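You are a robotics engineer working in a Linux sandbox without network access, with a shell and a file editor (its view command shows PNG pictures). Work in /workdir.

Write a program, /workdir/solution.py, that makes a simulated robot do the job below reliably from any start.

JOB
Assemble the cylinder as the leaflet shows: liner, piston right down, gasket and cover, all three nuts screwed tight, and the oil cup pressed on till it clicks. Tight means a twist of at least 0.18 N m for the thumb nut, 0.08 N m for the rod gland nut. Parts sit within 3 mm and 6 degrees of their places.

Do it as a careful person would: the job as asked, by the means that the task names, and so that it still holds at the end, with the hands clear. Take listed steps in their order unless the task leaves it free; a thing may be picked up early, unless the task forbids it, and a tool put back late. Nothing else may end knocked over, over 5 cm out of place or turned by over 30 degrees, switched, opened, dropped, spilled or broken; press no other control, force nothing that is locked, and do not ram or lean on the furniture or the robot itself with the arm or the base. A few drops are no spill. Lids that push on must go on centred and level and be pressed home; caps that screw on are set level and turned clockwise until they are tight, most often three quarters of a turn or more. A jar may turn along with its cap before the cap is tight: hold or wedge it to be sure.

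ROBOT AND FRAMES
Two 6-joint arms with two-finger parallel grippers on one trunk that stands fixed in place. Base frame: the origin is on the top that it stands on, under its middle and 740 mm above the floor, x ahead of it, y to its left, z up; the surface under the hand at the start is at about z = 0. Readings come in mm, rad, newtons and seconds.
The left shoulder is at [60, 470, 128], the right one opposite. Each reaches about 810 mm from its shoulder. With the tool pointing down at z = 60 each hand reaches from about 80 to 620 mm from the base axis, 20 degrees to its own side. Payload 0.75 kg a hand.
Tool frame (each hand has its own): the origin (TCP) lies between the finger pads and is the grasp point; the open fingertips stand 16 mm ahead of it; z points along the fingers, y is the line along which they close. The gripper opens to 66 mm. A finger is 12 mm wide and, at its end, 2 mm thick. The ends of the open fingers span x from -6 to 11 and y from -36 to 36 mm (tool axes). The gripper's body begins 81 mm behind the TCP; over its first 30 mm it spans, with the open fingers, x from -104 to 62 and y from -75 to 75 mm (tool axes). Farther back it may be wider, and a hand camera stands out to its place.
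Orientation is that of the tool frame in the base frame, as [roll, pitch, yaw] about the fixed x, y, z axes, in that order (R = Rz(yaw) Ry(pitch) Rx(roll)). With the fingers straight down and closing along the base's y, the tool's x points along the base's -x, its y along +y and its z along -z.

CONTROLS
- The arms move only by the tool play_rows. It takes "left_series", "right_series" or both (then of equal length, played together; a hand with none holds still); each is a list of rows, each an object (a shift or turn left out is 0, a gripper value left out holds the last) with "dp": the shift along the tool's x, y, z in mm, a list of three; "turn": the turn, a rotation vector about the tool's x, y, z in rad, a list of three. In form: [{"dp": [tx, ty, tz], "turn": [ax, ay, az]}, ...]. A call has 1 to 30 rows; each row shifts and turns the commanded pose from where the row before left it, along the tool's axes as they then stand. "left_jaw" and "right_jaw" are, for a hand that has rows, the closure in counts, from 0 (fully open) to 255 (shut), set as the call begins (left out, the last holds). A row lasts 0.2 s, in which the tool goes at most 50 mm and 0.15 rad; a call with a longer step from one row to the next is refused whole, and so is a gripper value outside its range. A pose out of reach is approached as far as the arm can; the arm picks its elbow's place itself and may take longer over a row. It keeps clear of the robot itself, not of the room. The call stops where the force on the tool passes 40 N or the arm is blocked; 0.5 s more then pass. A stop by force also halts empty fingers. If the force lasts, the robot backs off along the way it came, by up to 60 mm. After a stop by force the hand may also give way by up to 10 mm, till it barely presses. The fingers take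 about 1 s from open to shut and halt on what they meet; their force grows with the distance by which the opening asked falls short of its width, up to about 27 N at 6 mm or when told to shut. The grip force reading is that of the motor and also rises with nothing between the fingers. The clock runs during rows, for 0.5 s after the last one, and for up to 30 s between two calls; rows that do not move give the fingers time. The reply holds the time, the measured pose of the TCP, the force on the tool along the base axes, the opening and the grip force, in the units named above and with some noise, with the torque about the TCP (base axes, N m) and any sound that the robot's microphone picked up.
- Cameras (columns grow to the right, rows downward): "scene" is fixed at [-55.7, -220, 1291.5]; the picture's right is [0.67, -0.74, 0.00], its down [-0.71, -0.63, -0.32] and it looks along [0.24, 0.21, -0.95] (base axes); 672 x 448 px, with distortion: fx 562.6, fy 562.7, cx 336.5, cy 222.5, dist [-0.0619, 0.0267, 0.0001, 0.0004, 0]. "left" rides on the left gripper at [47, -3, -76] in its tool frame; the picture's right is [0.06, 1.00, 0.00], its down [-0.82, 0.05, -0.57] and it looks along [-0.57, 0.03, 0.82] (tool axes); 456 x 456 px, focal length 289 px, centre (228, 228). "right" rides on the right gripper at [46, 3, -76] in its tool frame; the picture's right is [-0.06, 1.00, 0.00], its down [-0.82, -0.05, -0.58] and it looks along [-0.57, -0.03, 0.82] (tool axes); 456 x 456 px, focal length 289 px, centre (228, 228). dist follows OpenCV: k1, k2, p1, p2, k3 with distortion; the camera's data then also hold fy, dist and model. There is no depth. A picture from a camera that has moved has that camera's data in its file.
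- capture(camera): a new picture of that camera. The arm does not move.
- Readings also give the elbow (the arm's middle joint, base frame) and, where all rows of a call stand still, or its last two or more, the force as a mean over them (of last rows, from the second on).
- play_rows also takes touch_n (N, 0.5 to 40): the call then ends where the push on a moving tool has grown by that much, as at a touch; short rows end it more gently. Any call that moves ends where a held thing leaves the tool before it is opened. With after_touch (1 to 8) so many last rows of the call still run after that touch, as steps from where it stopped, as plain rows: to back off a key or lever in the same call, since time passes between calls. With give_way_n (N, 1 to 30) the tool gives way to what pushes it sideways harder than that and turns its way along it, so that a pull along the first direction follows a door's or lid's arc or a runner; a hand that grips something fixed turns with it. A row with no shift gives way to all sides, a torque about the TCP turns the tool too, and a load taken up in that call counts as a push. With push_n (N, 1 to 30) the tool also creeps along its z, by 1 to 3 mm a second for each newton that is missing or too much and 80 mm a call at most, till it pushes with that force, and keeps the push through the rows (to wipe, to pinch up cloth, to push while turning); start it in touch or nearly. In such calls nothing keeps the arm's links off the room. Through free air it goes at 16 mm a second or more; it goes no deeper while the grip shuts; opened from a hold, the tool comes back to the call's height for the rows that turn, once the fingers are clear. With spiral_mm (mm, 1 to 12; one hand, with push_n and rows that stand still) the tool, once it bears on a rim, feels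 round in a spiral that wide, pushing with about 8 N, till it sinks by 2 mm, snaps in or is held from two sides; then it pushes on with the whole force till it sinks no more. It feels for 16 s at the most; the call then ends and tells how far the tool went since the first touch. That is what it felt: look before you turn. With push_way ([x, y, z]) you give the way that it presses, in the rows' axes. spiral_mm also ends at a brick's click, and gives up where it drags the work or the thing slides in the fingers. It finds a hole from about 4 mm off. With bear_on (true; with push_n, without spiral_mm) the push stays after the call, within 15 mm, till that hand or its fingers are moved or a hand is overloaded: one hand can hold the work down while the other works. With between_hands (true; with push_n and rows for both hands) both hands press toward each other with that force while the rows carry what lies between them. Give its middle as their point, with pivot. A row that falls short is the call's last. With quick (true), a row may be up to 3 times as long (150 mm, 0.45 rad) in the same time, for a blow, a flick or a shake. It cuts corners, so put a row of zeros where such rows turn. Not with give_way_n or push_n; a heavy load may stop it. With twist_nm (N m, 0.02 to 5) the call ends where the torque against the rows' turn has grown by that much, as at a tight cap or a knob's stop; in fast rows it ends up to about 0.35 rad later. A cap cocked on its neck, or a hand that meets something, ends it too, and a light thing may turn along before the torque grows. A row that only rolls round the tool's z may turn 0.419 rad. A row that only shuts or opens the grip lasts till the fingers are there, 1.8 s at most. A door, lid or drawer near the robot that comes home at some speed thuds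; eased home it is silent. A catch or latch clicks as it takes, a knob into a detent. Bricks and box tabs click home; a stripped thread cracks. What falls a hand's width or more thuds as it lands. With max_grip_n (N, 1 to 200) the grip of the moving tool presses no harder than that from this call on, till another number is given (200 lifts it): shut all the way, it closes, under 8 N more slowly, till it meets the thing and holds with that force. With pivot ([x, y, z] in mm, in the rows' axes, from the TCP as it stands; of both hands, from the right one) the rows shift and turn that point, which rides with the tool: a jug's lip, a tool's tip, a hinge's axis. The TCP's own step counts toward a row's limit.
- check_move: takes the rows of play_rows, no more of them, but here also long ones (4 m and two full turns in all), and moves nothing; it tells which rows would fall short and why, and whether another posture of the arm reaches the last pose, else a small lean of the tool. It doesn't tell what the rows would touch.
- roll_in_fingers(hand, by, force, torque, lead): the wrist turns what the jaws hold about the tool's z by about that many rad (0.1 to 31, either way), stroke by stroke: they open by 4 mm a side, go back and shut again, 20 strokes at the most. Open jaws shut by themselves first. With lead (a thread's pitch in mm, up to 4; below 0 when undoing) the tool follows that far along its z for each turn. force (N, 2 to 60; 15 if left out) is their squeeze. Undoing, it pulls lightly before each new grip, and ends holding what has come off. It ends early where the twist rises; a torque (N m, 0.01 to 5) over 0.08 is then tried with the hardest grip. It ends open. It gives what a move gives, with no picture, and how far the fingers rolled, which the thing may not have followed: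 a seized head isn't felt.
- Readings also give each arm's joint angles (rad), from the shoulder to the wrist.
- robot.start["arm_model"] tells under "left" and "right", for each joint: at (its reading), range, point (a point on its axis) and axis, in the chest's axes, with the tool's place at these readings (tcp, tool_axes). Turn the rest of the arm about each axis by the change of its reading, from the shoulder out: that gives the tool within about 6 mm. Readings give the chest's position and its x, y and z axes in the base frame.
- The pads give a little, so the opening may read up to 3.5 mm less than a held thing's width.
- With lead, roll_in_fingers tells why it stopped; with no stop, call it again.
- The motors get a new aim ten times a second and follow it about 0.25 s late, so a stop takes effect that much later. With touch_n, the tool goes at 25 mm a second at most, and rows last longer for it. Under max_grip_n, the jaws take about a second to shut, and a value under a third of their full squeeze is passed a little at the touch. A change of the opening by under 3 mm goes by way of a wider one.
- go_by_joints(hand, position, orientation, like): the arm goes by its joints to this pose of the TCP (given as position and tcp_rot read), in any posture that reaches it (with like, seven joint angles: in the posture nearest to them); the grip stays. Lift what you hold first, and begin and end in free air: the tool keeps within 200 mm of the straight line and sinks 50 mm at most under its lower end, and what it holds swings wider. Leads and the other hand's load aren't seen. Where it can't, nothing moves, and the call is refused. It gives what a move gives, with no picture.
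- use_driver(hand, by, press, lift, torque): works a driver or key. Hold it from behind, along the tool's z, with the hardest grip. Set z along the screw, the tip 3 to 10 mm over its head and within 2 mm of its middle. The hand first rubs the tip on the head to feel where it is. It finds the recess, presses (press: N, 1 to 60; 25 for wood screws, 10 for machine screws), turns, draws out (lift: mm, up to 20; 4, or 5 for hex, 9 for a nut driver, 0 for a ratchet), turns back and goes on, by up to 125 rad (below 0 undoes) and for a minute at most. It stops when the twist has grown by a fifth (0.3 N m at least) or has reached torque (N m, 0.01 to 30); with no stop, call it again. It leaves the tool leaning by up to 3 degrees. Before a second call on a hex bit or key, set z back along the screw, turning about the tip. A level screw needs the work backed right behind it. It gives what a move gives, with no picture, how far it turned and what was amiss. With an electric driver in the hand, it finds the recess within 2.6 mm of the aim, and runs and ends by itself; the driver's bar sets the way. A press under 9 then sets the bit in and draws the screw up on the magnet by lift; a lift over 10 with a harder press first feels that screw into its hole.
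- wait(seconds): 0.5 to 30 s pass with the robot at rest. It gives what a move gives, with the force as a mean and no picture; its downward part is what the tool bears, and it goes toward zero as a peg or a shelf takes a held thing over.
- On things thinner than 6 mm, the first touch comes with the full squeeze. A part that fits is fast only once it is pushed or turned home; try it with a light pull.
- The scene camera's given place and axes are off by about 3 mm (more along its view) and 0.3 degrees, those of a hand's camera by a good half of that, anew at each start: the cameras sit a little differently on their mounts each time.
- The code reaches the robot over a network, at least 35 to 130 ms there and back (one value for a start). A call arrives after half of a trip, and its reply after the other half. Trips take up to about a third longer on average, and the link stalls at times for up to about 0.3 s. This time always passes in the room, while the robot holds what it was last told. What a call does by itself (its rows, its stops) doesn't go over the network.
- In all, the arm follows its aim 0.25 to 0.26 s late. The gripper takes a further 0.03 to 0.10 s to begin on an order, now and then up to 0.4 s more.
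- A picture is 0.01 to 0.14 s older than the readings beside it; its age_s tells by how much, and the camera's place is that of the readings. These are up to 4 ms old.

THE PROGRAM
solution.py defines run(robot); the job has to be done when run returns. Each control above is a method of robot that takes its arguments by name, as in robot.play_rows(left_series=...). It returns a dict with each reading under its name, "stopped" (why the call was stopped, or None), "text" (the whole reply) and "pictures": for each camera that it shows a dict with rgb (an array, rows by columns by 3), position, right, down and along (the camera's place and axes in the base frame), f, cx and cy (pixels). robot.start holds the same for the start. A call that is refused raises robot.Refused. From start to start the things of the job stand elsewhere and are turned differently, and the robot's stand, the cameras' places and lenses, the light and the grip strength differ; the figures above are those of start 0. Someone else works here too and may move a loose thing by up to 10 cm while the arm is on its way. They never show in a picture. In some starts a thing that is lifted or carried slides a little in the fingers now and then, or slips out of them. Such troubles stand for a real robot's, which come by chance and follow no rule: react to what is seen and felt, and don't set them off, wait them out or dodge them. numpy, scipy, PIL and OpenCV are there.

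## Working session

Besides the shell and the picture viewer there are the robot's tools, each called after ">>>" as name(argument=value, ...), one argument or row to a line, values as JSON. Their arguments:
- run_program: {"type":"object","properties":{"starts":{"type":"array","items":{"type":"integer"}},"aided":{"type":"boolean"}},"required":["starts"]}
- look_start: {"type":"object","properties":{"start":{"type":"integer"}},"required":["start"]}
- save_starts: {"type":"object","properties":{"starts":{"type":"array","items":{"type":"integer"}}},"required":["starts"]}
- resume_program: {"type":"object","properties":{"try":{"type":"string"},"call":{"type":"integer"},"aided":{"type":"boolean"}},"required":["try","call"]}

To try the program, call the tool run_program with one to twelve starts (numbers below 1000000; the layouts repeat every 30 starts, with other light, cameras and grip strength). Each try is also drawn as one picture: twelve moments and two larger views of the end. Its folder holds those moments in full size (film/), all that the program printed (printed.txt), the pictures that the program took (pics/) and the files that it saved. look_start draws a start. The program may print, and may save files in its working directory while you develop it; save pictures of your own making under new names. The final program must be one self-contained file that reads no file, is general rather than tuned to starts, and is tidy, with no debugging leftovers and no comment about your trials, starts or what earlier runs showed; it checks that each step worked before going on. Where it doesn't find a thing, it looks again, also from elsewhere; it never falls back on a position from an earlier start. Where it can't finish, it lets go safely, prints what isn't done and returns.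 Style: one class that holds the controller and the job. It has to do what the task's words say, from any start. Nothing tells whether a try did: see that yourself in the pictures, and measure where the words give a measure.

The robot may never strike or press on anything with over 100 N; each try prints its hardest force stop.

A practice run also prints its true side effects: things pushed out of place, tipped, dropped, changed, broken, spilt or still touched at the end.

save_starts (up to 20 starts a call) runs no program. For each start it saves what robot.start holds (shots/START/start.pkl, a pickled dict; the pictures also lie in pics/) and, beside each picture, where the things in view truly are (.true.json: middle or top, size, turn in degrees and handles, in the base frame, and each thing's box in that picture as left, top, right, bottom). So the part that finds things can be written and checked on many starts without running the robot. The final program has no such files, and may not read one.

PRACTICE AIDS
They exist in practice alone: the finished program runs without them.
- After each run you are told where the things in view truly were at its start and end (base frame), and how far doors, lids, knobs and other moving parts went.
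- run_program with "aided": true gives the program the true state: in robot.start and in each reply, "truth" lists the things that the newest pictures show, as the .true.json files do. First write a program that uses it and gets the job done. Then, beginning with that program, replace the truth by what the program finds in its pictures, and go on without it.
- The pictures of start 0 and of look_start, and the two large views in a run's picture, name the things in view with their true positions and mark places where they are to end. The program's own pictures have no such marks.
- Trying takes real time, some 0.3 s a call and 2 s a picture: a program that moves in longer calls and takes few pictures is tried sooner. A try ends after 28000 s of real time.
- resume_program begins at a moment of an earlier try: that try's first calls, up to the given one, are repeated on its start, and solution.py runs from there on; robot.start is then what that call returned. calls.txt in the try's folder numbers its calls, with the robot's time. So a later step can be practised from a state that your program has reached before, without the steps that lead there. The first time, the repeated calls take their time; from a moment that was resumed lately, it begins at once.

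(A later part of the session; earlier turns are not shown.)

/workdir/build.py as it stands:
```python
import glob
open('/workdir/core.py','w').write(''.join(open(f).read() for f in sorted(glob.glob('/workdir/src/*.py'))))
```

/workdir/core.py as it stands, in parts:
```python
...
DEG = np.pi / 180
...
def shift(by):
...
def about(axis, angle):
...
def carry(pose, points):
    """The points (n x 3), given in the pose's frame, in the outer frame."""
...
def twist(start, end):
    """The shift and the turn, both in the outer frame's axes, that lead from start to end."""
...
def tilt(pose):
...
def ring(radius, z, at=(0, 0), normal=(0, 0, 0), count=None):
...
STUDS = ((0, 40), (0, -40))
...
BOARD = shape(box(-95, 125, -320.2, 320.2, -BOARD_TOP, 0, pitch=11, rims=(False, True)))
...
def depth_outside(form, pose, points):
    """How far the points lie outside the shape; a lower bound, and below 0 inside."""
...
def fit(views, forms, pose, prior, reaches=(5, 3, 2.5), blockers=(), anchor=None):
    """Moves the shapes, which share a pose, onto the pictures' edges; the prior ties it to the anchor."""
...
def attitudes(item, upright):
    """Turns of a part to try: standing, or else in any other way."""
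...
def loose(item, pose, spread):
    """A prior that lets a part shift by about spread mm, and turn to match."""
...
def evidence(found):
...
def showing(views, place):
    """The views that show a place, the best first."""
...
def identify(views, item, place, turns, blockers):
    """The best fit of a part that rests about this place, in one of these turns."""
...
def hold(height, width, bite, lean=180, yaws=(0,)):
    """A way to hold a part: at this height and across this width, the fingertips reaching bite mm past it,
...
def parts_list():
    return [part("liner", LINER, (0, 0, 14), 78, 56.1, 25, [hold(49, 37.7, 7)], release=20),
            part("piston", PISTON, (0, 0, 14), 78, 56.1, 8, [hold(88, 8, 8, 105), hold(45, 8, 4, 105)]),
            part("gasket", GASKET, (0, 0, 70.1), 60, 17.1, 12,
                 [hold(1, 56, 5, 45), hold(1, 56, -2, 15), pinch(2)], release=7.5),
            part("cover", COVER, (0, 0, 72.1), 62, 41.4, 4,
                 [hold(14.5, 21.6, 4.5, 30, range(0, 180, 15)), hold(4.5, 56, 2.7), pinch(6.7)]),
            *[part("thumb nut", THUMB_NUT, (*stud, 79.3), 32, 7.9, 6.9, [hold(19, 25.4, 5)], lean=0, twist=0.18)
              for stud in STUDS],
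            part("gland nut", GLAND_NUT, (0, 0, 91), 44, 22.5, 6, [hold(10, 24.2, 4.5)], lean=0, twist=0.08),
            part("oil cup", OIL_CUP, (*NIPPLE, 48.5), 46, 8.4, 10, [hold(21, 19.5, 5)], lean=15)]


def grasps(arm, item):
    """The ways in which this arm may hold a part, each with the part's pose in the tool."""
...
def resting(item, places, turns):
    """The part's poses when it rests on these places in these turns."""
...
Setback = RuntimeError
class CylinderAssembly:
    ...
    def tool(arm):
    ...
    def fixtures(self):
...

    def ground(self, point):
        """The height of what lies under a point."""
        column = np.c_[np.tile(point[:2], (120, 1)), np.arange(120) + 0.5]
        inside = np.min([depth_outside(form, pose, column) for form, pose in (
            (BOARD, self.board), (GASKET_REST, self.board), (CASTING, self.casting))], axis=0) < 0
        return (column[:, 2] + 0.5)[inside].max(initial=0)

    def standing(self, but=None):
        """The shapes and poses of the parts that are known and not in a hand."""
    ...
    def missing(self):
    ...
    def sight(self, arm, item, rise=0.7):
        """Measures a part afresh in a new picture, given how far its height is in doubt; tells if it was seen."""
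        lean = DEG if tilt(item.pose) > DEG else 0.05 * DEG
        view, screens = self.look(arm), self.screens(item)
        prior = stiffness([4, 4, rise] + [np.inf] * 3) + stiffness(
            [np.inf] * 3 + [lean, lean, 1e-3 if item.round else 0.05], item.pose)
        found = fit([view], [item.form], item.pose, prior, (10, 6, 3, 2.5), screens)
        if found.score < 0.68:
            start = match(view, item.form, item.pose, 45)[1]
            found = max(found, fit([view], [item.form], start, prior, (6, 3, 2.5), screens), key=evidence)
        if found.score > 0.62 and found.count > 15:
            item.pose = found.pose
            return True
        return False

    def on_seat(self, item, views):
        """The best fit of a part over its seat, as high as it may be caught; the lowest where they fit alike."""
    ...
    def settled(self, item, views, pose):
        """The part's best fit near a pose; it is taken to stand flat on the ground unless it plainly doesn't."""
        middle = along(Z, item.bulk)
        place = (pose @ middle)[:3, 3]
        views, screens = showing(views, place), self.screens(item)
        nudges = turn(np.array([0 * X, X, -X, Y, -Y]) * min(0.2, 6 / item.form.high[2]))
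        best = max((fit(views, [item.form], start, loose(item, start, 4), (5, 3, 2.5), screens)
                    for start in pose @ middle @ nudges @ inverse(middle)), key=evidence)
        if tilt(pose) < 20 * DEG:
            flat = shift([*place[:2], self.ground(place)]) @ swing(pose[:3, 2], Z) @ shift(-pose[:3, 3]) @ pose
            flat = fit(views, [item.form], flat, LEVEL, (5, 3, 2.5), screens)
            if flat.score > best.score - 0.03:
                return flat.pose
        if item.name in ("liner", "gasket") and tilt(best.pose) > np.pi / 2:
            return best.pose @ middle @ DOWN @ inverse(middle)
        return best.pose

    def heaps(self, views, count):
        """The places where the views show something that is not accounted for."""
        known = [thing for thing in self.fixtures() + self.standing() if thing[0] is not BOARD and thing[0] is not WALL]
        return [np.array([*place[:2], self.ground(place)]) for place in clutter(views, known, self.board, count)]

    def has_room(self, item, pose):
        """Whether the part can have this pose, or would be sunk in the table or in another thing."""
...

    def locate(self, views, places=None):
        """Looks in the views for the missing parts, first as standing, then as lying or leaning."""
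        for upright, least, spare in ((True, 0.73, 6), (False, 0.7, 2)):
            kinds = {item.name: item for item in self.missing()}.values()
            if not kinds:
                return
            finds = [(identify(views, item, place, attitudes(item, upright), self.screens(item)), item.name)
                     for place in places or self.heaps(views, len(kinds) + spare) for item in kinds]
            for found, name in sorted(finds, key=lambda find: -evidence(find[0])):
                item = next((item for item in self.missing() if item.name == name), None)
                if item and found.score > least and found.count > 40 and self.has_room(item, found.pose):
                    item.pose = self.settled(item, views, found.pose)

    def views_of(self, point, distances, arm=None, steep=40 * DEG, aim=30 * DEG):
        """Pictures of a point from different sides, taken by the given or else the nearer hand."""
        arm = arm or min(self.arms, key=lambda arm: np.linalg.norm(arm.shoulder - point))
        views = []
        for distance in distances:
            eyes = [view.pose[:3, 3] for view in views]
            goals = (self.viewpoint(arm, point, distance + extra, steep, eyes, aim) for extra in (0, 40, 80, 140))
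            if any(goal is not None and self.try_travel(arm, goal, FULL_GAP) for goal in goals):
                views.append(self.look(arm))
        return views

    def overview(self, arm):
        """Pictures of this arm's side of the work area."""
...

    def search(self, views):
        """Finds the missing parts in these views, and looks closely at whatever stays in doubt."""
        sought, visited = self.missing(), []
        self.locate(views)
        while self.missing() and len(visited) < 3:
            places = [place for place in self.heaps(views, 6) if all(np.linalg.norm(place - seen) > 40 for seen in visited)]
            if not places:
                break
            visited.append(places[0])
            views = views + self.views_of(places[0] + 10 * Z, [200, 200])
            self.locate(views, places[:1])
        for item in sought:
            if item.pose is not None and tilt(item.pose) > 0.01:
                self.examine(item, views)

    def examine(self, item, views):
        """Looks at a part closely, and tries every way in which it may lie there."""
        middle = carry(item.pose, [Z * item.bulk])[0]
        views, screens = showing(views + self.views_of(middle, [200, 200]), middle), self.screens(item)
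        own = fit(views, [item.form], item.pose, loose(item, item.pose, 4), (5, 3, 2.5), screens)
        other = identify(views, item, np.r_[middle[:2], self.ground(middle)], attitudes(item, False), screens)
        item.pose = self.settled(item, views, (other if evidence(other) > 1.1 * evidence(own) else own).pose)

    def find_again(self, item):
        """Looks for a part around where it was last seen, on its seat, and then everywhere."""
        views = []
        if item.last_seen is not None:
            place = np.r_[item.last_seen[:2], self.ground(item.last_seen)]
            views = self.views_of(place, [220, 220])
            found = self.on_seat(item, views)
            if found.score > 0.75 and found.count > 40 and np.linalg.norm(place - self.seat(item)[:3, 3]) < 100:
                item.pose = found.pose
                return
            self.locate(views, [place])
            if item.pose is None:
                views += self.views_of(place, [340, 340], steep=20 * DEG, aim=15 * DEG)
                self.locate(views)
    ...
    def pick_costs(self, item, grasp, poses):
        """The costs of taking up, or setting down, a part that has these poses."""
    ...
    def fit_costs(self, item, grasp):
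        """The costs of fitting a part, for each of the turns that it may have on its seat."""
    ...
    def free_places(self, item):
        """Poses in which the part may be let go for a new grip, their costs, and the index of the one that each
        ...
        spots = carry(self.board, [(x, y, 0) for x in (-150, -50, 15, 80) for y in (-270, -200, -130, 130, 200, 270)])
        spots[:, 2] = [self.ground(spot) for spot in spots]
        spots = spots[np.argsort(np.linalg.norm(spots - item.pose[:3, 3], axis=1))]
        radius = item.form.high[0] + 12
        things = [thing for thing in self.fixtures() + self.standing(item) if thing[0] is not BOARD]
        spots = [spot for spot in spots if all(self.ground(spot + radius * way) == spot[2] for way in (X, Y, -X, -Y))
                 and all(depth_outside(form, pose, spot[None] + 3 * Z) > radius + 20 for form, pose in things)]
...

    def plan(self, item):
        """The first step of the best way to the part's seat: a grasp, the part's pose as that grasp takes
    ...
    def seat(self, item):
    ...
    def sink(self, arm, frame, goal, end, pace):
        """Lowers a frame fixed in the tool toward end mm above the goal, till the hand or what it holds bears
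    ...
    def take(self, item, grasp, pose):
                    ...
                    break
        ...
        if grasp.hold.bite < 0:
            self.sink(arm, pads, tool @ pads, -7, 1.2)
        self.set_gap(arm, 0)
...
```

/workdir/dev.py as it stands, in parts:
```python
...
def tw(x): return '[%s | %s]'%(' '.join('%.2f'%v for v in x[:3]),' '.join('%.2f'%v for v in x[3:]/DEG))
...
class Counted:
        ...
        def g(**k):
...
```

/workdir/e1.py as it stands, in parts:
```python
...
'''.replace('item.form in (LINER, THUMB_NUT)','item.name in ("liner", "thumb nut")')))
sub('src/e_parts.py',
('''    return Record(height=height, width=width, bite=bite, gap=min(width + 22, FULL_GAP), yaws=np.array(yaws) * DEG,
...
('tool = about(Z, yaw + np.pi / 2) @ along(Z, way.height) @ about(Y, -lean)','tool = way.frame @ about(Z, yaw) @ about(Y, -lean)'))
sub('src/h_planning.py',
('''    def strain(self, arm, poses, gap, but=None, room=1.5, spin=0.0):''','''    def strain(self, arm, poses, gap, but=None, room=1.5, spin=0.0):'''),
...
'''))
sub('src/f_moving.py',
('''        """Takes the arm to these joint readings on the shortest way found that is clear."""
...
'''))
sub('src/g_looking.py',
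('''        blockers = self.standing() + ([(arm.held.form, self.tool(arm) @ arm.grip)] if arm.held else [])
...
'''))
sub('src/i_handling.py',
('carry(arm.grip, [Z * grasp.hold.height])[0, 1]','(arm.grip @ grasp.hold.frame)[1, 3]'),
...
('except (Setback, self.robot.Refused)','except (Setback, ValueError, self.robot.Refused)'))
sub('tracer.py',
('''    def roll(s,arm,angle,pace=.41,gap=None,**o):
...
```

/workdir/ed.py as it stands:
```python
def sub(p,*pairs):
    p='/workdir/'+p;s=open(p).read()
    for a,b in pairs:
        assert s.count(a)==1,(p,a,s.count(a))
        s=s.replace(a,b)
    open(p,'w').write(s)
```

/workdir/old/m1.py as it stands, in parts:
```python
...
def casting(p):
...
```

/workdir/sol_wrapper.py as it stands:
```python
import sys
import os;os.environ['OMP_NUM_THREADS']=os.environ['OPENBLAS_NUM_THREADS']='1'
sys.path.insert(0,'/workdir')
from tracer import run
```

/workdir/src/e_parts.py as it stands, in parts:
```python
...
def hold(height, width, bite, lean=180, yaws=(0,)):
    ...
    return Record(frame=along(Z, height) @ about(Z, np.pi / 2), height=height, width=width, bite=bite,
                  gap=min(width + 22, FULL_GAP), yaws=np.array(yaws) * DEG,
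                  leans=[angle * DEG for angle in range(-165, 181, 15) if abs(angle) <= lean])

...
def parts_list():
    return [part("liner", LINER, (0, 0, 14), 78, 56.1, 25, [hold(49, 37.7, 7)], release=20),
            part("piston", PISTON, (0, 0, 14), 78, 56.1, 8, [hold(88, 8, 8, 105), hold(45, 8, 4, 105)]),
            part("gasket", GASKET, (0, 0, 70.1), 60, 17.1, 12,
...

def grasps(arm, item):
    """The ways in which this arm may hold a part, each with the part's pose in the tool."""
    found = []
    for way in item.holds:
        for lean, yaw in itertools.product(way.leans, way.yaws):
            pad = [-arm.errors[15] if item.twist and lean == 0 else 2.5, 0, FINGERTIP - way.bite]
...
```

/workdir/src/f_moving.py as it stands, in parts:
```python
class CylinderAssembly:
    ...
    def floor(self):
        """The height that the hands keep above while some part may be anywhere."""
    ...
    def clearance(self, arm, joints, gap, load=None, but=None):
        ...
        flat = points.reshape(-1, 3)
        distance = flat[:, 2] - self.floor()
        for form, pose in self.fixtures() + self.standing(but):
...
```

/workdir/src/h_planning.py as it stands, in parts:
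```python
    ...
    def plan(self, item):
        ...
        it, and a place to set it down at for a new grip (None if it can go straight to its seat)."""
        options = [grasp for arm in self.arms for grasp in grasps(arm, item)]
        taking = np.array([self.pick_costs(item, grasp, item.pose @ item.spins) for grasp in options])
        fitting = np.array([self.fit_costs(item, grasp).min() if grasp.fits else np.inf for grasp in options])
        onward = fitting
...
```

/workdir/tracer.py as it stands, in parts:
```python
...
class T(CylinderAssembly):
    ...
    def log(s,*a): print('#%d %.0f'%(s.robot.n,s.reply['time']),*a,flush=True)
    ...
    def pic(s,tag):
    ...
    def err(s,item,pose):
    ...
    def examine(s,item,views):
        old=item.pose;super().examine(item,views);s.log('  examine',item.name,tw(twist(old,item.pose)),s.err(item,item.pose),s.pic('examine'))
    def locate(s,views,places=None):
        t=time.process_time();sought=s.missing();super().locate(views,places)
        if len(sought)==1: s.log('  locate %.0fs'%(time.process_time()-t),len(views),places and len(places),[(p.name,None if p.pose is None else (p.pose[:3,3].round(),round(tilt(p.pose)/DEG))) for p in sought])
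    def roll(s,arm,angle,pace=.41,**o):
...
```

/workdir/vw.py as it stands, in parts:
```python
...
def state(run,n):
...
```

View /workdir/v/m.png

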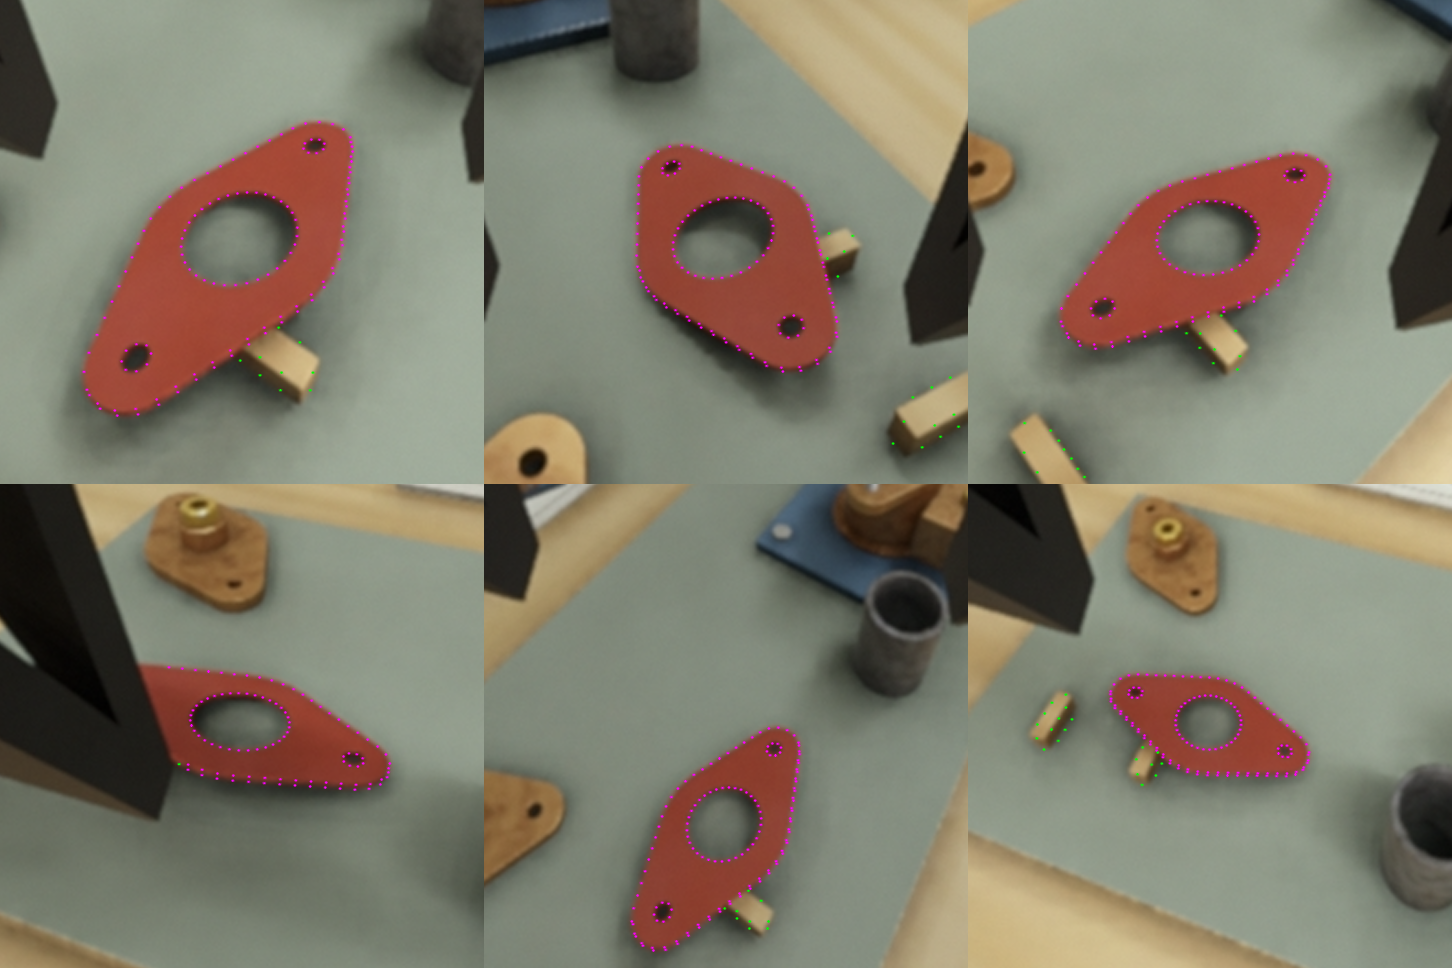

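```bash
cd /workdir && cat > e2.py <<'E'
from ed import sub
import re
s=open('src/g_looking.py').read()
a=s.index('    def locate(self');b=s.index('    def views_of(')
s=s[:a]+'''    def locate(self, views, hints=()):
        """Looks in the views for the missing parts, first as standing, then in any way and closely."""
        for upright, spare in ((True, 6), (False, 2)):
            kinds = {item.name: item for item in self.missing() if not upright or item.last_seen is None}.values()
            if not kinds:
                continue
            least = 0.73 if upright else 0.6 if hints or len(kinds) == 1 else 0.7
            finds = [(identify(views, item, place, attitudes(item, upright), self.screens(item)), item.name)
                     for place in [*hints, *self.heaps(views, len(kinds) + spare)] for item in kinds]
            for found, name in sorted(finds, key=lambda find: -evidence(find[0])):
                item = next((item for item in self.missing() if item.name == name), None)
                if item and found.score > least and found.count > 40 and self.has_room(item, found.pose):
                    item.pose = self.settled(item, views, found.pose)
                    if not upright or tilt(item.pose) > 0.01:
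                        self.examine(item, views)

    def examine(self, item, views):
        """Looks closely at a part just found, tries every way in which it may lie, and drops a false find."""
        middle = carry(item.pose, [Z * item.bulk])[0]
        views, screens = showing(views + self.views_of(middle, [200, 200]), middle), self.screens(item)
        own = fit(views, [item.form], item.pose, loose(item, item.pose, 4), (5, 3, 2.5), screens)
        other = identify(views, item, self.under(middle), attitudes(item, False), screens)
        best = other if other.score > own.score + 0.02 and evidence(other) > evidence(own) else own
        item.pose = self.settled(item, views, best.pose) if best.score > 0.58 else None

'''+s[b:]
a=s.index('    def search(self')
s=s[:a]+'''    def search(self, views):
        """Finds the missing parts in these views, or else in closer ones of what is not accounted for."""
        visited = []
        self.locate(views)
        while self.missing() and len(visited) < 3:
            places = [place for place in self.heaps(views, 6)
                      if all(np.linalg.norm(place - seen) > 40 for seen in visited)]
            if not places:
                break
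            visited.append(places[0])
            self.locate(views + self.views_of(places[0] + 10 * Z, [200, 200]), places[:1])

    def find_again(self, item):
        """Looks for a part on its seat, around where it was last seen, everywhere, and on the casting."""
        views = []
        if item.last_seen is not None:
            place = self.under(item.last_seen)
            views = self.views_of(place, [230, 230])
            found = self.on_seat(item, views)
            if found.score > 0.75 and found.count > 40 and np.linalg.norm(place - self.seat(item)[:3, 3]) < 100:
                item.pose = found.pose
            self.locate(views, [place])
            if item.pose is None:
                views += self.views_of(place, [340, 340], steep=20 * DEG, aim=15 * DEG)
                self.locate(views)
        if item.pose is None:
            views += [view for arm in self.arms for view in self.overview(arm) + self.views_of(
                self.casting[:3, 3] - 90 * X, [300], arm, 20 * DEG, 15 * DEG)]
            self.search(views)
        if item.pose is None:
            views += [view for arm in self.arms for view in self.views_of(self.casting[:3, 3] + 30 * Z, [230, 230], arm)]
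            spots = carry(self.casting, np.vstack([0 * Z, ring(45, 0, count=8)[:, :3]]))
            self.locate(views, [self.under(spot) for spot in spots])
        if item.pose is None:
            raise Setback(f"the {item.name} is not to be found")
'''
open('src/g_looking.py','w').write(s)
sub('src/g_looking.py',
('if found.score > 0.62 and found.count > 15:','if found.score > 0.57 and found.count > 15:'),
('flat = shift([*place[:2], self.ground(place)]) @','flat = shift(self.under(place)) @'),
('return [np.array([*place[:2], self.ground(place)]) for place in clutter','return [self.under(place) for place in clutter'))
sub('src/f_moving.py',
('''    def ground(self, point):
        """The height of what lies under a point."""''','''    def under(self, point):
        """The place on the table, the board or the casting that lies under a point."""'''),
('        return (column[:, 2] + 0.5)[inside].max(initial=0)','        return np.r_[point[:2], (column[:, 2] + 0.5)[inside].max(initial=0)]'))
sub('src/h_planning.py',
('''        spots[:, 2] = [self.ground(spot) for spot in spots]
''','''        spots = np.array([self.under(spot) for spot in spots])
'''),
('all(self.ground(spot + radius * way) == spot[2]','all(self.under(spot + radius * way)[2] == spot[2]'))
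sub('src/e_parts.py',
('hold(1, 56, -2, 15)','hold(1, 56, -4, 15)'),
('''32, 7.9, 6.9, [hold(19, 25.4, 5)], lean=0, twist=0.18)
              for stud in STUDS],''','''32, 7.9, 6.9,
                   [hold(19, 25.4, 5), hold(17, 25.4, 3)], lean=0, twist=0.18) for stud in STUDS],'''),
('''[hold(10, 24.2, 4.5)], lean=0, twist=0.08),''','''
                 [hold(10, 24.2, 4.5), hold(7.5, 24.2, 2.5)], lean=0, twist=0.08),'''),
('44, 22.5, 6, \n','44, 22.5, 6,\n'))
sub('src/i_handling.py',('self.sink(arm, pads, tool @ pads, -7, 1.2)','self.sink(arm, pads, tool @ pads, -10, 1.2)'))
sub('tracer.py',
('''s.log('  examine',item.name,tw(twist(old,item.pose)),s.err(item,item.pose),s.pic('examine'))''','''s.log('  examine',item.name,*(['REJECTED',old[:3,3]] if item.pose is None else [tw(twist(old,item.pose)),s.err(item,item.pose)]),s.pic('examine'))'''),
('def locate(s,views,places=None):','def locate(s,views,places=()):'),('places and len(places)','len(places)'))
E
python3 e2.py && python3 build.py && grep -n "ground(" core.py; cat > t22.py <<'E'
from vw import *
rng=np.random.default_rng(int(sys.argv[1]));runs=['runs/030_start13','runs/030_start14','runs/030_start11','runs/028_start52']
T={0:[90],1:[98],2:[0],3:[138,138,0],4:[180,67],6:[180,90],7:[88,180]}
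for i in range(int(sys.argv[2])):
    run=runs[rng.integers(4)];s=state(run,70);k=list(T)[i%7];item=s.parts[k]
    for p in s.parts[:k]: p.pose=s.seat(p)
    while True:
        pos=s.under(s.casting[:3,3]+rng.uniform([-200,-380,0],[190,380,0]));t=rng.choice(T[k]);item.pose=None
        pose=resting(item,pos,about(Z,rng.uniform(0,6.3))@about(Y,t*DEG));pts=carry(pose,item.form.edges[:,:3])
        if all(depth_outside(*th,pts).min()>-.2 for th in s.fixtures()+s.standing()): break
    item.pose=pose;t0=time.time()
    try: g,_,place=s.plan(item);r='ok %s %s %d -> %s'%(g.arm.side[0],g.hold.width,g.lean/DEG,None if place is None else round(tilt(place)/DEG))
    except Setback: r='FAIL'
    near=sorted((round(depth_outside(*th,pts).min()),round(th[0].high[2])) for th in s.fixtures()+s.standing(item) if th[0] is not BOARD)[0]
    print(item.name,t,pos.round(),'c',s.casting[:2,3].round(),r,'near',near,'%.0fs'%(time.time()-t0),flush=True)
E
export OMP_NUM_THREADS=1 OPENBLAS_NUM_THREADS=1; (timeout 550 python3 t22.py 1 42 > v/p1.txt 2>&1 &) ; timeout 550 python3 t22.py 2 42 > v/p2.txt 2>&1; sleep 10; cat v/p1.txt v/p2.txt | sort | sed 's/  */ /g' | awk '/FAIL|Error/{print} !/FAIL/{n[$1]++} END{for(k in n) print k, n[k]}'
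```

```text
cover 0 [175. 160. 0.] c [346. -26.] FAIL near (67, 12) 42s
cover 138 [ 232. -407. 0.] c [277. -31.] FAIL near (45, 110) 47s
cover 138 [276. -30. 9.] c [181. 77.] FAIL near (5, 15) 47s
gasket 0 [-14. -78. 0.] c [181. 77.] FAIL near (1, 700) 4s
gasket 0 [445. -7. 9.] c [346. -26.] FAIL near (14, 87) 5s
liner 90 [ 225. -204. 9.] c [241. -32.] FAIL near (1, 25) 13s
liner 90 [ 62. 330. 0.] c [241. -32.] FAIL near (5, 110) 15s
liner 90 [245. 110. 9.] c [277. -31.] FAIL near (20, 2) 13s
liner 90 [298. 15. 19.] c [241. -32.] FAIL near (0, 87) 14s
liner 90 [299. 319. 0.] c [277. -31.] FAIL near (42, 25) 12s
liner 90 [511. 164. 0.] c [346. -26.] FAIL near (38, 266) 13s
piston 98 [ 320. -118. 9.] c [277. -31.] FAIL near (3, 15) 13s
piston 98 [ 362. -375. 0.] c [346. -26.] FAIL near (80, 31) 13s
piston 98 [156. 166. 0.] c [346. -26.] FAIL near (114, 2) 12s
piston 98 [229. 268. 9.] c [241. -32.] FAIL near (13, 2) 15s
piston 98 [258. 188. 9.] c [346. -26.] FAIL near (8, 2) 13s
thumb nut 180 [ 146. -265. 0.] c [277. -31.] FAIL near (99, 110) 25s
thumb nut 180 [ 203. -247. 0.] c [346. -26.] FAIL near (94, 25) 23s
thumb nut 180 [170. 81. 0.] c [346. -26.] FAIL near (105, 87) 24s
thumb nut 67 [ 187. -404. 0.] c [346. -26.] FAIL near (22, 110) 24s
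thumb nut 67 [336. 271. 9.] c [346. -26.] FAIL near (13, 12) 23s
thumb nut 67 [377. 176. 9.] c [346. -26.] FAIL near (47, 12) 22s
oil 7
gland 8
liner 3
piston 3
gasket 6
thumb 2
cover 5
```

```bash
cd /workdir && cat > t23.py <<'E'
from vw import *
def why(s,item):
    options=[g for arm in s.arms for g in grasps(arm,item)]
    taking=np.array([s.pick_costs(item,g,item.pose@item.spins) for g in options])
    name=lambda g:'%s%.0f/%d'%(g.arm.side[0],g.hold.height,round(g.lean/DEG))
    print(' take',[name(g) for g,t in zip(options,taking) if t.min()<np.inf])
    print(' fit',[name(g) for g in options if g.fits and s.fit_costs(item,g).min()<np.inf])
    places,tolls,ends=s.free_places(item);print(' spots',np.unique(places[tilt(places)<.01][:,:3,3].round(),axis=0).tolist(),'finite',np.isfinite(tolls).sum(),len(tolls))
    P=places[:,None]@item.spins[::2 if item.round else 1];table=np.array([s.pick_costs(item,g,P) for g in options]).min(2)+tolls
    for t in np.unique((tilt(places)/DEG).round()):
        m=abs(tilt(places)/DEG-t)<1;print(' at tilt',t,[name(g)+':%d'%np.isfinite(r[m]).sum() for g,r in zip(options,table) if np.isfinite(r[m]).any()])
if __name__=='__main__':
  for run,k,t,pos in (('runs/030_start11',1,98,(156,166,0)),('runs/030_start11',4,180,(170,81,0)),('runs/030_start13',0,90,(245,110,9)),('runs/030_start11',3,0,(175,160,0))):
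    s=state(run,70);item=s.parts[k]
    for p in s.parts[:k]: p.pose=s.seat(p)
    item.pose=resting(item,np.array(pos,float),about(Z,1.)@about(Y,t*DEG));print(item.name,t,pos,s.casting[:2,3]);why(s,item)
E
python3 t23.py
```

```text
piston 98 (156, 166, 0) [345.61 -26.5 ]
 take []
 fit ['l88/-45', 'l88/-30', 'l88/-15', 'l88/15', 'l88/30', 'l88/45', 'r88/-45', 'r88/-30', 'r88/-15', 'r88/0', 'r88/15', 'r88/30', 'r88/45']
 spots [[195.0, 103.0, 0.0], [195.0, 173.0, 0.0], [195.0, 243.0, 0.0], [295.0, 103.0, 9.0], [360.0, 104.0, 9.0], [425.0, 104.0, 9.0], [425.0, 174.0, 9.0]] finite 155 175
 at tilt 0.0 ['l88/-60:7', 'l88/-45:7', 'l88/-30:7', 'l88/-15:7', 'l88/0:7', 'l88/15:7', 'l88/30:7', 'l88/45:7', 'l88/60:7', 'l45/-45:7', 'l45/-30:7', 'l45/-15:7', 'l45/0:7', 'l45/15:7', 'l45/30:7', 'l45/45:7', 'l45/60:7', 'r88/-60:7', 'r88/-45:6', 'r88/-30:4', 'r88/-15:2', 'r88/15:1', 'r88/30:4', 'r88/45:6', 'r88/60:7', 'r45/-45:6', 'r45/-30:5', 'r45/-15:2', 'r45/15:2', 'r45/30:5', 'r45/45:6', 'r45/60:6']
 at tilt 90.0 []
 at tilt 120.0 ['l45/-105:38', 'l45/-90:36', 'l45/-75:32', 'l45/-60:21', 'l45/75:23', 'l45/90:34', 'l45/105:37', 'r45/-105:9', 'r45/-90:15', 'r45/-75:12', 'r45/-60:4', 'r45/75:6', 'r45/90:10', 'r45/105:8']
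thumb nut 180 (170, 81, 0) [345.61 -26.5 ]
 take []
 fit ['l19/0']
 spots [[195.0, 103.0, 0.0], [195.0, 173.0, 0.0], [195.0, 243.0, 0.0], [196.0, -157.0, 0.0], [295.0, 103.0, 9.0], [360.0, 104.0, 9.0], [425.0, 104.0, 9.0]] finite 175 175
 at tilt 0.0 []
 at tilt 90.0 []
 at tilt 120.0 []
liner 90 (245, 110, 9) [277.47 -30.97]
 take []
 fit ['l49/-45', 'l49/-30', 'l49/-15', 'l49/0', 'l49/15', 'l49/30', 'l49/45', 'r49/-45', 'r49/-30', 'r49/-15', 'r49/0', 'r49/15', 'r49/30', 'r49/45']
 spots [[127.0, -231.0, 0.0], [127.0, -161.0, 0.0], [127.0, 99.0, 0.0], [128.0, 169.0, 0.0], [128.0, 239.0, 0.0], [227.0, -301.0, 9.0], [227.0, 99.0, 9.0]] finite 175 175
 at tilt 0.0 ['l49/-45:6', 'l49/-30:5', 'l49/-15:5', 'l49/0:4', 'l49/15:4', 'l49/30:5', 'l49/45:6', 'l49/60:6', 'r49/-45:5', 'r49/-30:6', 'r49/-15:5', 'r49/0:3', 'r49/15:5', 'r49/30:6', 'r49/45:7', 'r49/60:6']
 at tilt 90.0 []
 at tilt 120.0 []
cover 0 (175, 160, 0) [345.61 -26.5 ]
 take []
 fit ['l14/-30', 'l14/-30', 'l14/-30', 'l14/-30', 'l14/-30', 'l14/-30', 'l14/-30', 'l14/-30', 'l14/-30', 'l14/-30', 'l14/-15', 'l14/-15', 'l14/-15', 'l14/-15', 'l14/-15', 'l14/-15', 'l14/-15', 'l14/-15', 'l14/15', 'l14/15', 'l14/15', 'l14/15', 'l14/15', 'l14/15', 'l14/15', 'l14/15', 'l14/15', 'l14/30', 'l14/30', 'l14/30', 'l14/30', 'l14/30', 'l14/30', 'l14/30', 'l14/30', 'l14/30', 'l14/30', 'l14/30', 'r14/-30', 'r14/-30', 'r14/-30', 'r14/-30', 'r14/-30', 'r14/-30', 'r14/-30', 'r14/-30', 'r14/-30', 'r14/-30', 'r14/-30', 'r14/-15', 'r14/-15', 'r14/-15', 'r14/-15', 'r14/-15', 'r14/-15', 'r14/-15', 'r14/-15', 'r14/-15', 'r14/-15', 'r14/-15', 'r14/0', 'r14/0', 'r14/0', 'r14/0', 'r14/0', 'r14/0', 'r14/0', 'r14/0', 'r14/0', 'r14/0', 'r14/0', 'r14/0', 'r14/15', 'r14/15', 'r14/15', 'r14/15', 'r14/15', 'r14/15', 'r14/15', 'r14/15', 'r14/15', 'r14/15',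 'r14/15', 'r14/15', 'r14/30', 'r14/30', 'r14/30', 'r14/30', 'r14/30', 'r14/30', 'r14/30', 'r14/30', 'r14/30', 'r14/30', 'r14/30', 'r14/30']
 spots [[195.0, 103.0, 0.0], [195.0, 173.0, 0.0], [195.0, 243.0, 0.0], [196.0, -297.0, 0.0], [196.0, -227.0, 0.0], [196.0, -157.0, 0.0], [295.0, 103.0, 9.0], [360.0, 104.0, 9.0], [361.0, -156.0, 9.0], [425.0, 104.0, 9.0], [425.0, 174.0, 9.0], [425.0, 244.0, 9.0], [426.0, -156.0, 9.0]] finite 156 156
 at tilt 0.0 []
```

```bash
cd /workdir && python3 - <<'E'
from ed import sub
sub('src/f_moving.py',('distance = flat[:, 2] - self.floor()','distance = flat[:, 2] - (self.floor() if but is None else 0)'))
E
python3 build.py; sed -i 's/state(run,70)/state(run,56)/' t22.py t23.py; ls runs/030_start1[134]/state_[0-9][0-9].pkl; export OMP_NUM_THREADS=1 OPENBLAS_NUM_THREADS=1; (timeout 560 python3 t22.py 1 42 > v/p1.txt 2>&1 &) ; timeout 560 python3 t22.py 2 42 > v/p2.txt 2>&1; sleep 10; cat v/p1.txt v/p2.txt | sort | sed 's/  */ /g' | awk '/FAIL|Error/{print} !/FAIL/{n[$1]++} END{for(k in n) print k, n[k]}'; grep -h "cover 138" v/p?.txt | grep ok
```

```text
runs/030_start11/state_40.pkl
runs/030_start11/state_68.pkl
runs/030_start13/state_40.pkl
runs/030_start13/state_68.pkl
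runs/030_start14/state_54.pkl
cover 138 [276. -30. 9.] c [181. 77.] FAIL near (5, 15) 42s
gasket 0 [ 102. -340. 0.] c [277. -31.] FAIL near (2, 110) 4s
gasket 0 [-14. -78. 0.] c [181. 77.] FAIL near (1, 700) 4s
liner 90 [ 225. -204. 9.] c [241. -32.] FAIL near (1, 25) 12s
liner 90 [ 62. 330. 0.] c [241. -32.] FAIL near (5, 110) 13s
liner 90 [298. 15. 19.] c [241. -32.] FAIL near (0, 87) 13s
piston 98 [229. 268. 9.] c [241. -32.] FAIL near (13, 2) 15s
piston 98 [258. 188. 9.] c [346. -26.] FAIL near (8, 2) 13s
oil 8
gland 8
liner 7
piston 8
gasket 8
thumb 9
cover 9
cover 138 [ 232. -407.    0.] c [277. -31.] ok r 6.7 0 -> 40 near (45, 25) 43s
cover 138 [ 37. 242.   0.] c [181.  77.] ok l 6.7 0 -> 40 near (69, 87) 39s
cover 138 [  93. -119.    0.] c [241. -32.] ok r 6.7 14 -> 40 near (55, 87) 38s
cover 138 [219. 270.   9.] c [241. -32.] ok l 6.7 -29 -> 40 near (0, 12) 40s
cover 138 [  60. -116.    0.] c [241. -32.] ok r 6.7 0 -> 40 near (37, 700) 42s
cover 138 [259. 130.   9.] c [241. -32.] ok l 6.7 -14 -> 40 near (38, 12) 39s
cover 138 [127. 302.   0.] c [241. -32.] ok l 6.7 -14 -> 40 near (24, 12) 35s
```

```bash
cd /workdir && python3 - <<'E'
from ed import sub
sub('src/e_parts.py',
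('''                  gap=min(width + 22, FULL_GAP), yaws=np.array(yaws) * DEG,
                  leans=''','''                  yaws=np.array(yaws) * DEG, leans='''),
('[hold(49, 37.7, 7)], release=20),','[hold(at, 37.7, 7) for at in (49, 28, 9)], release=20),'),
('''8, [hold(88, 8, 8, 105), hold(45, 8, 4, 105)]),''','''8,
                 [hold(88, 8, 8, 105), hold(65, 8, 4, 105), hold(45, 8, 4, 105), hold(7, 29.8, 4, 105)]),'''),
('''def grasps(arm, item):
    """The ways in which this arm may hold a part, each with the part's pose in the tool."""
    found = []
    for way in item.holds:
''','''def grasps(arm, item, spare):
    """The ways in which this arm may hold a part, each with the part's pose in the tool; the open fingers
    stand spare mm wider than it."""
    found = []
    for way in item.holds:
        way = Record(**vars(way), gap=min(way.width + spare, FULL_GAP))
'''))
sub('src/h_planning.py',
('''        options = [grasp for arm in self.arms for grasp in grasps(arm, item)]
        taking = np.array([self.pick_costs(item, grasp, item.pose @ item.spins) for grasp in options])
''','''        for spare in (22, 9):
            options = [grasp for arm in self.arms for grasp in grasps(arm, item, spare)]
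            taking = np.array([self.pick_costs(item, grasp, item.pose @ item.spins) for grasp in options])
            if taking.min() < np.inf:
                break
'''))
E
grep -n "def hold" -A8 src/e_parts.py
```

```text
5:def hold(height, width, bite, lean=180, yaws=(0,)):
6-    """A way to hold a part: at this height and across this width, the fingertips reaching bite mm past it,
7-    the tool leaning by up to lean degrees from the part's axis and turned to one of the yaws. With a bite
8-    below 0 the fingertips go on from there till they feel the ground."""
9-    return Record(frame=along(Z, height) @ about(Z, np.pi / 2), height=height, width=width, bite=bite,
10-                  yaws=np.array(yaws) * DEG, leans=[angle * DEG for angle in range(-165, 181, 15) if abs(angle) <= lean])
11-
12-
13-def pinch(thickness):
```

```bash
cd /workdir && python3 - <<'E'
from ed import sub
sub('src/e_parts.py',
('[hold(88, 8, 8, 105), hold(65, 8, 4, 105), hold(45, 8, 4, 105), hold(7, 29.8, 4, 105)]),','[hold(88, 8, 8, 105), *[hold(at, 8, 4, 105) for at in (65, 45, 28)]]),'))
E
python3 build.py; sed -i 's/grasps(arm,item)/grasps(arm,item,22)/' t23.py; cp sol_wrapper.py solution.py; python3 - <<'E'
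from vw import *
for run,k in(('runs/028_start36',3),('runs/028_start2',4),('runs/028_start10',7),('runs/030_start15',1)):
    s=state(run,56);item=s.parts[k]
    for p in s.parts[:k]: p.pose=s.seat(p)
    t=time.time();g,_,place=s.plan(item);print(item.name,g.arm.side,g.hold.height,g.lean/DEG,g.hold.gap,None if place is None else tilt(place)/DEG,time.time()-t)
E
```

```text
cover left 14.5 29.999999999999996 43.6 None 3.5031418800354004
thumb nut right 19 29.999999999999996 47.4 0.0 8.791298151016235
Traceback (most recent call last):
  File "<stdin>", line 3, in <module>
  File "/workdir/vw.py", line 13, in state
    return load(max((p for p in glob.glob(run+'/state_*.pkl') if int(p.split('_')[-1][:-4])<=n),key=lambda p:int(p.split('_')[-1][:-4])))
                ~~~^^^^^^^^^^^^^^^^^^^^^^^^^^^^^^^^^^^^^^^^^^^^^^^^^^^^^^^^^^^^^^^^^^^^^^^^^^^^^^^^^^^^^^^^^^^^^^^^^^^^^^^^^^^^^^^^^^^^^
ValueError: max() iterable argument is empty
```

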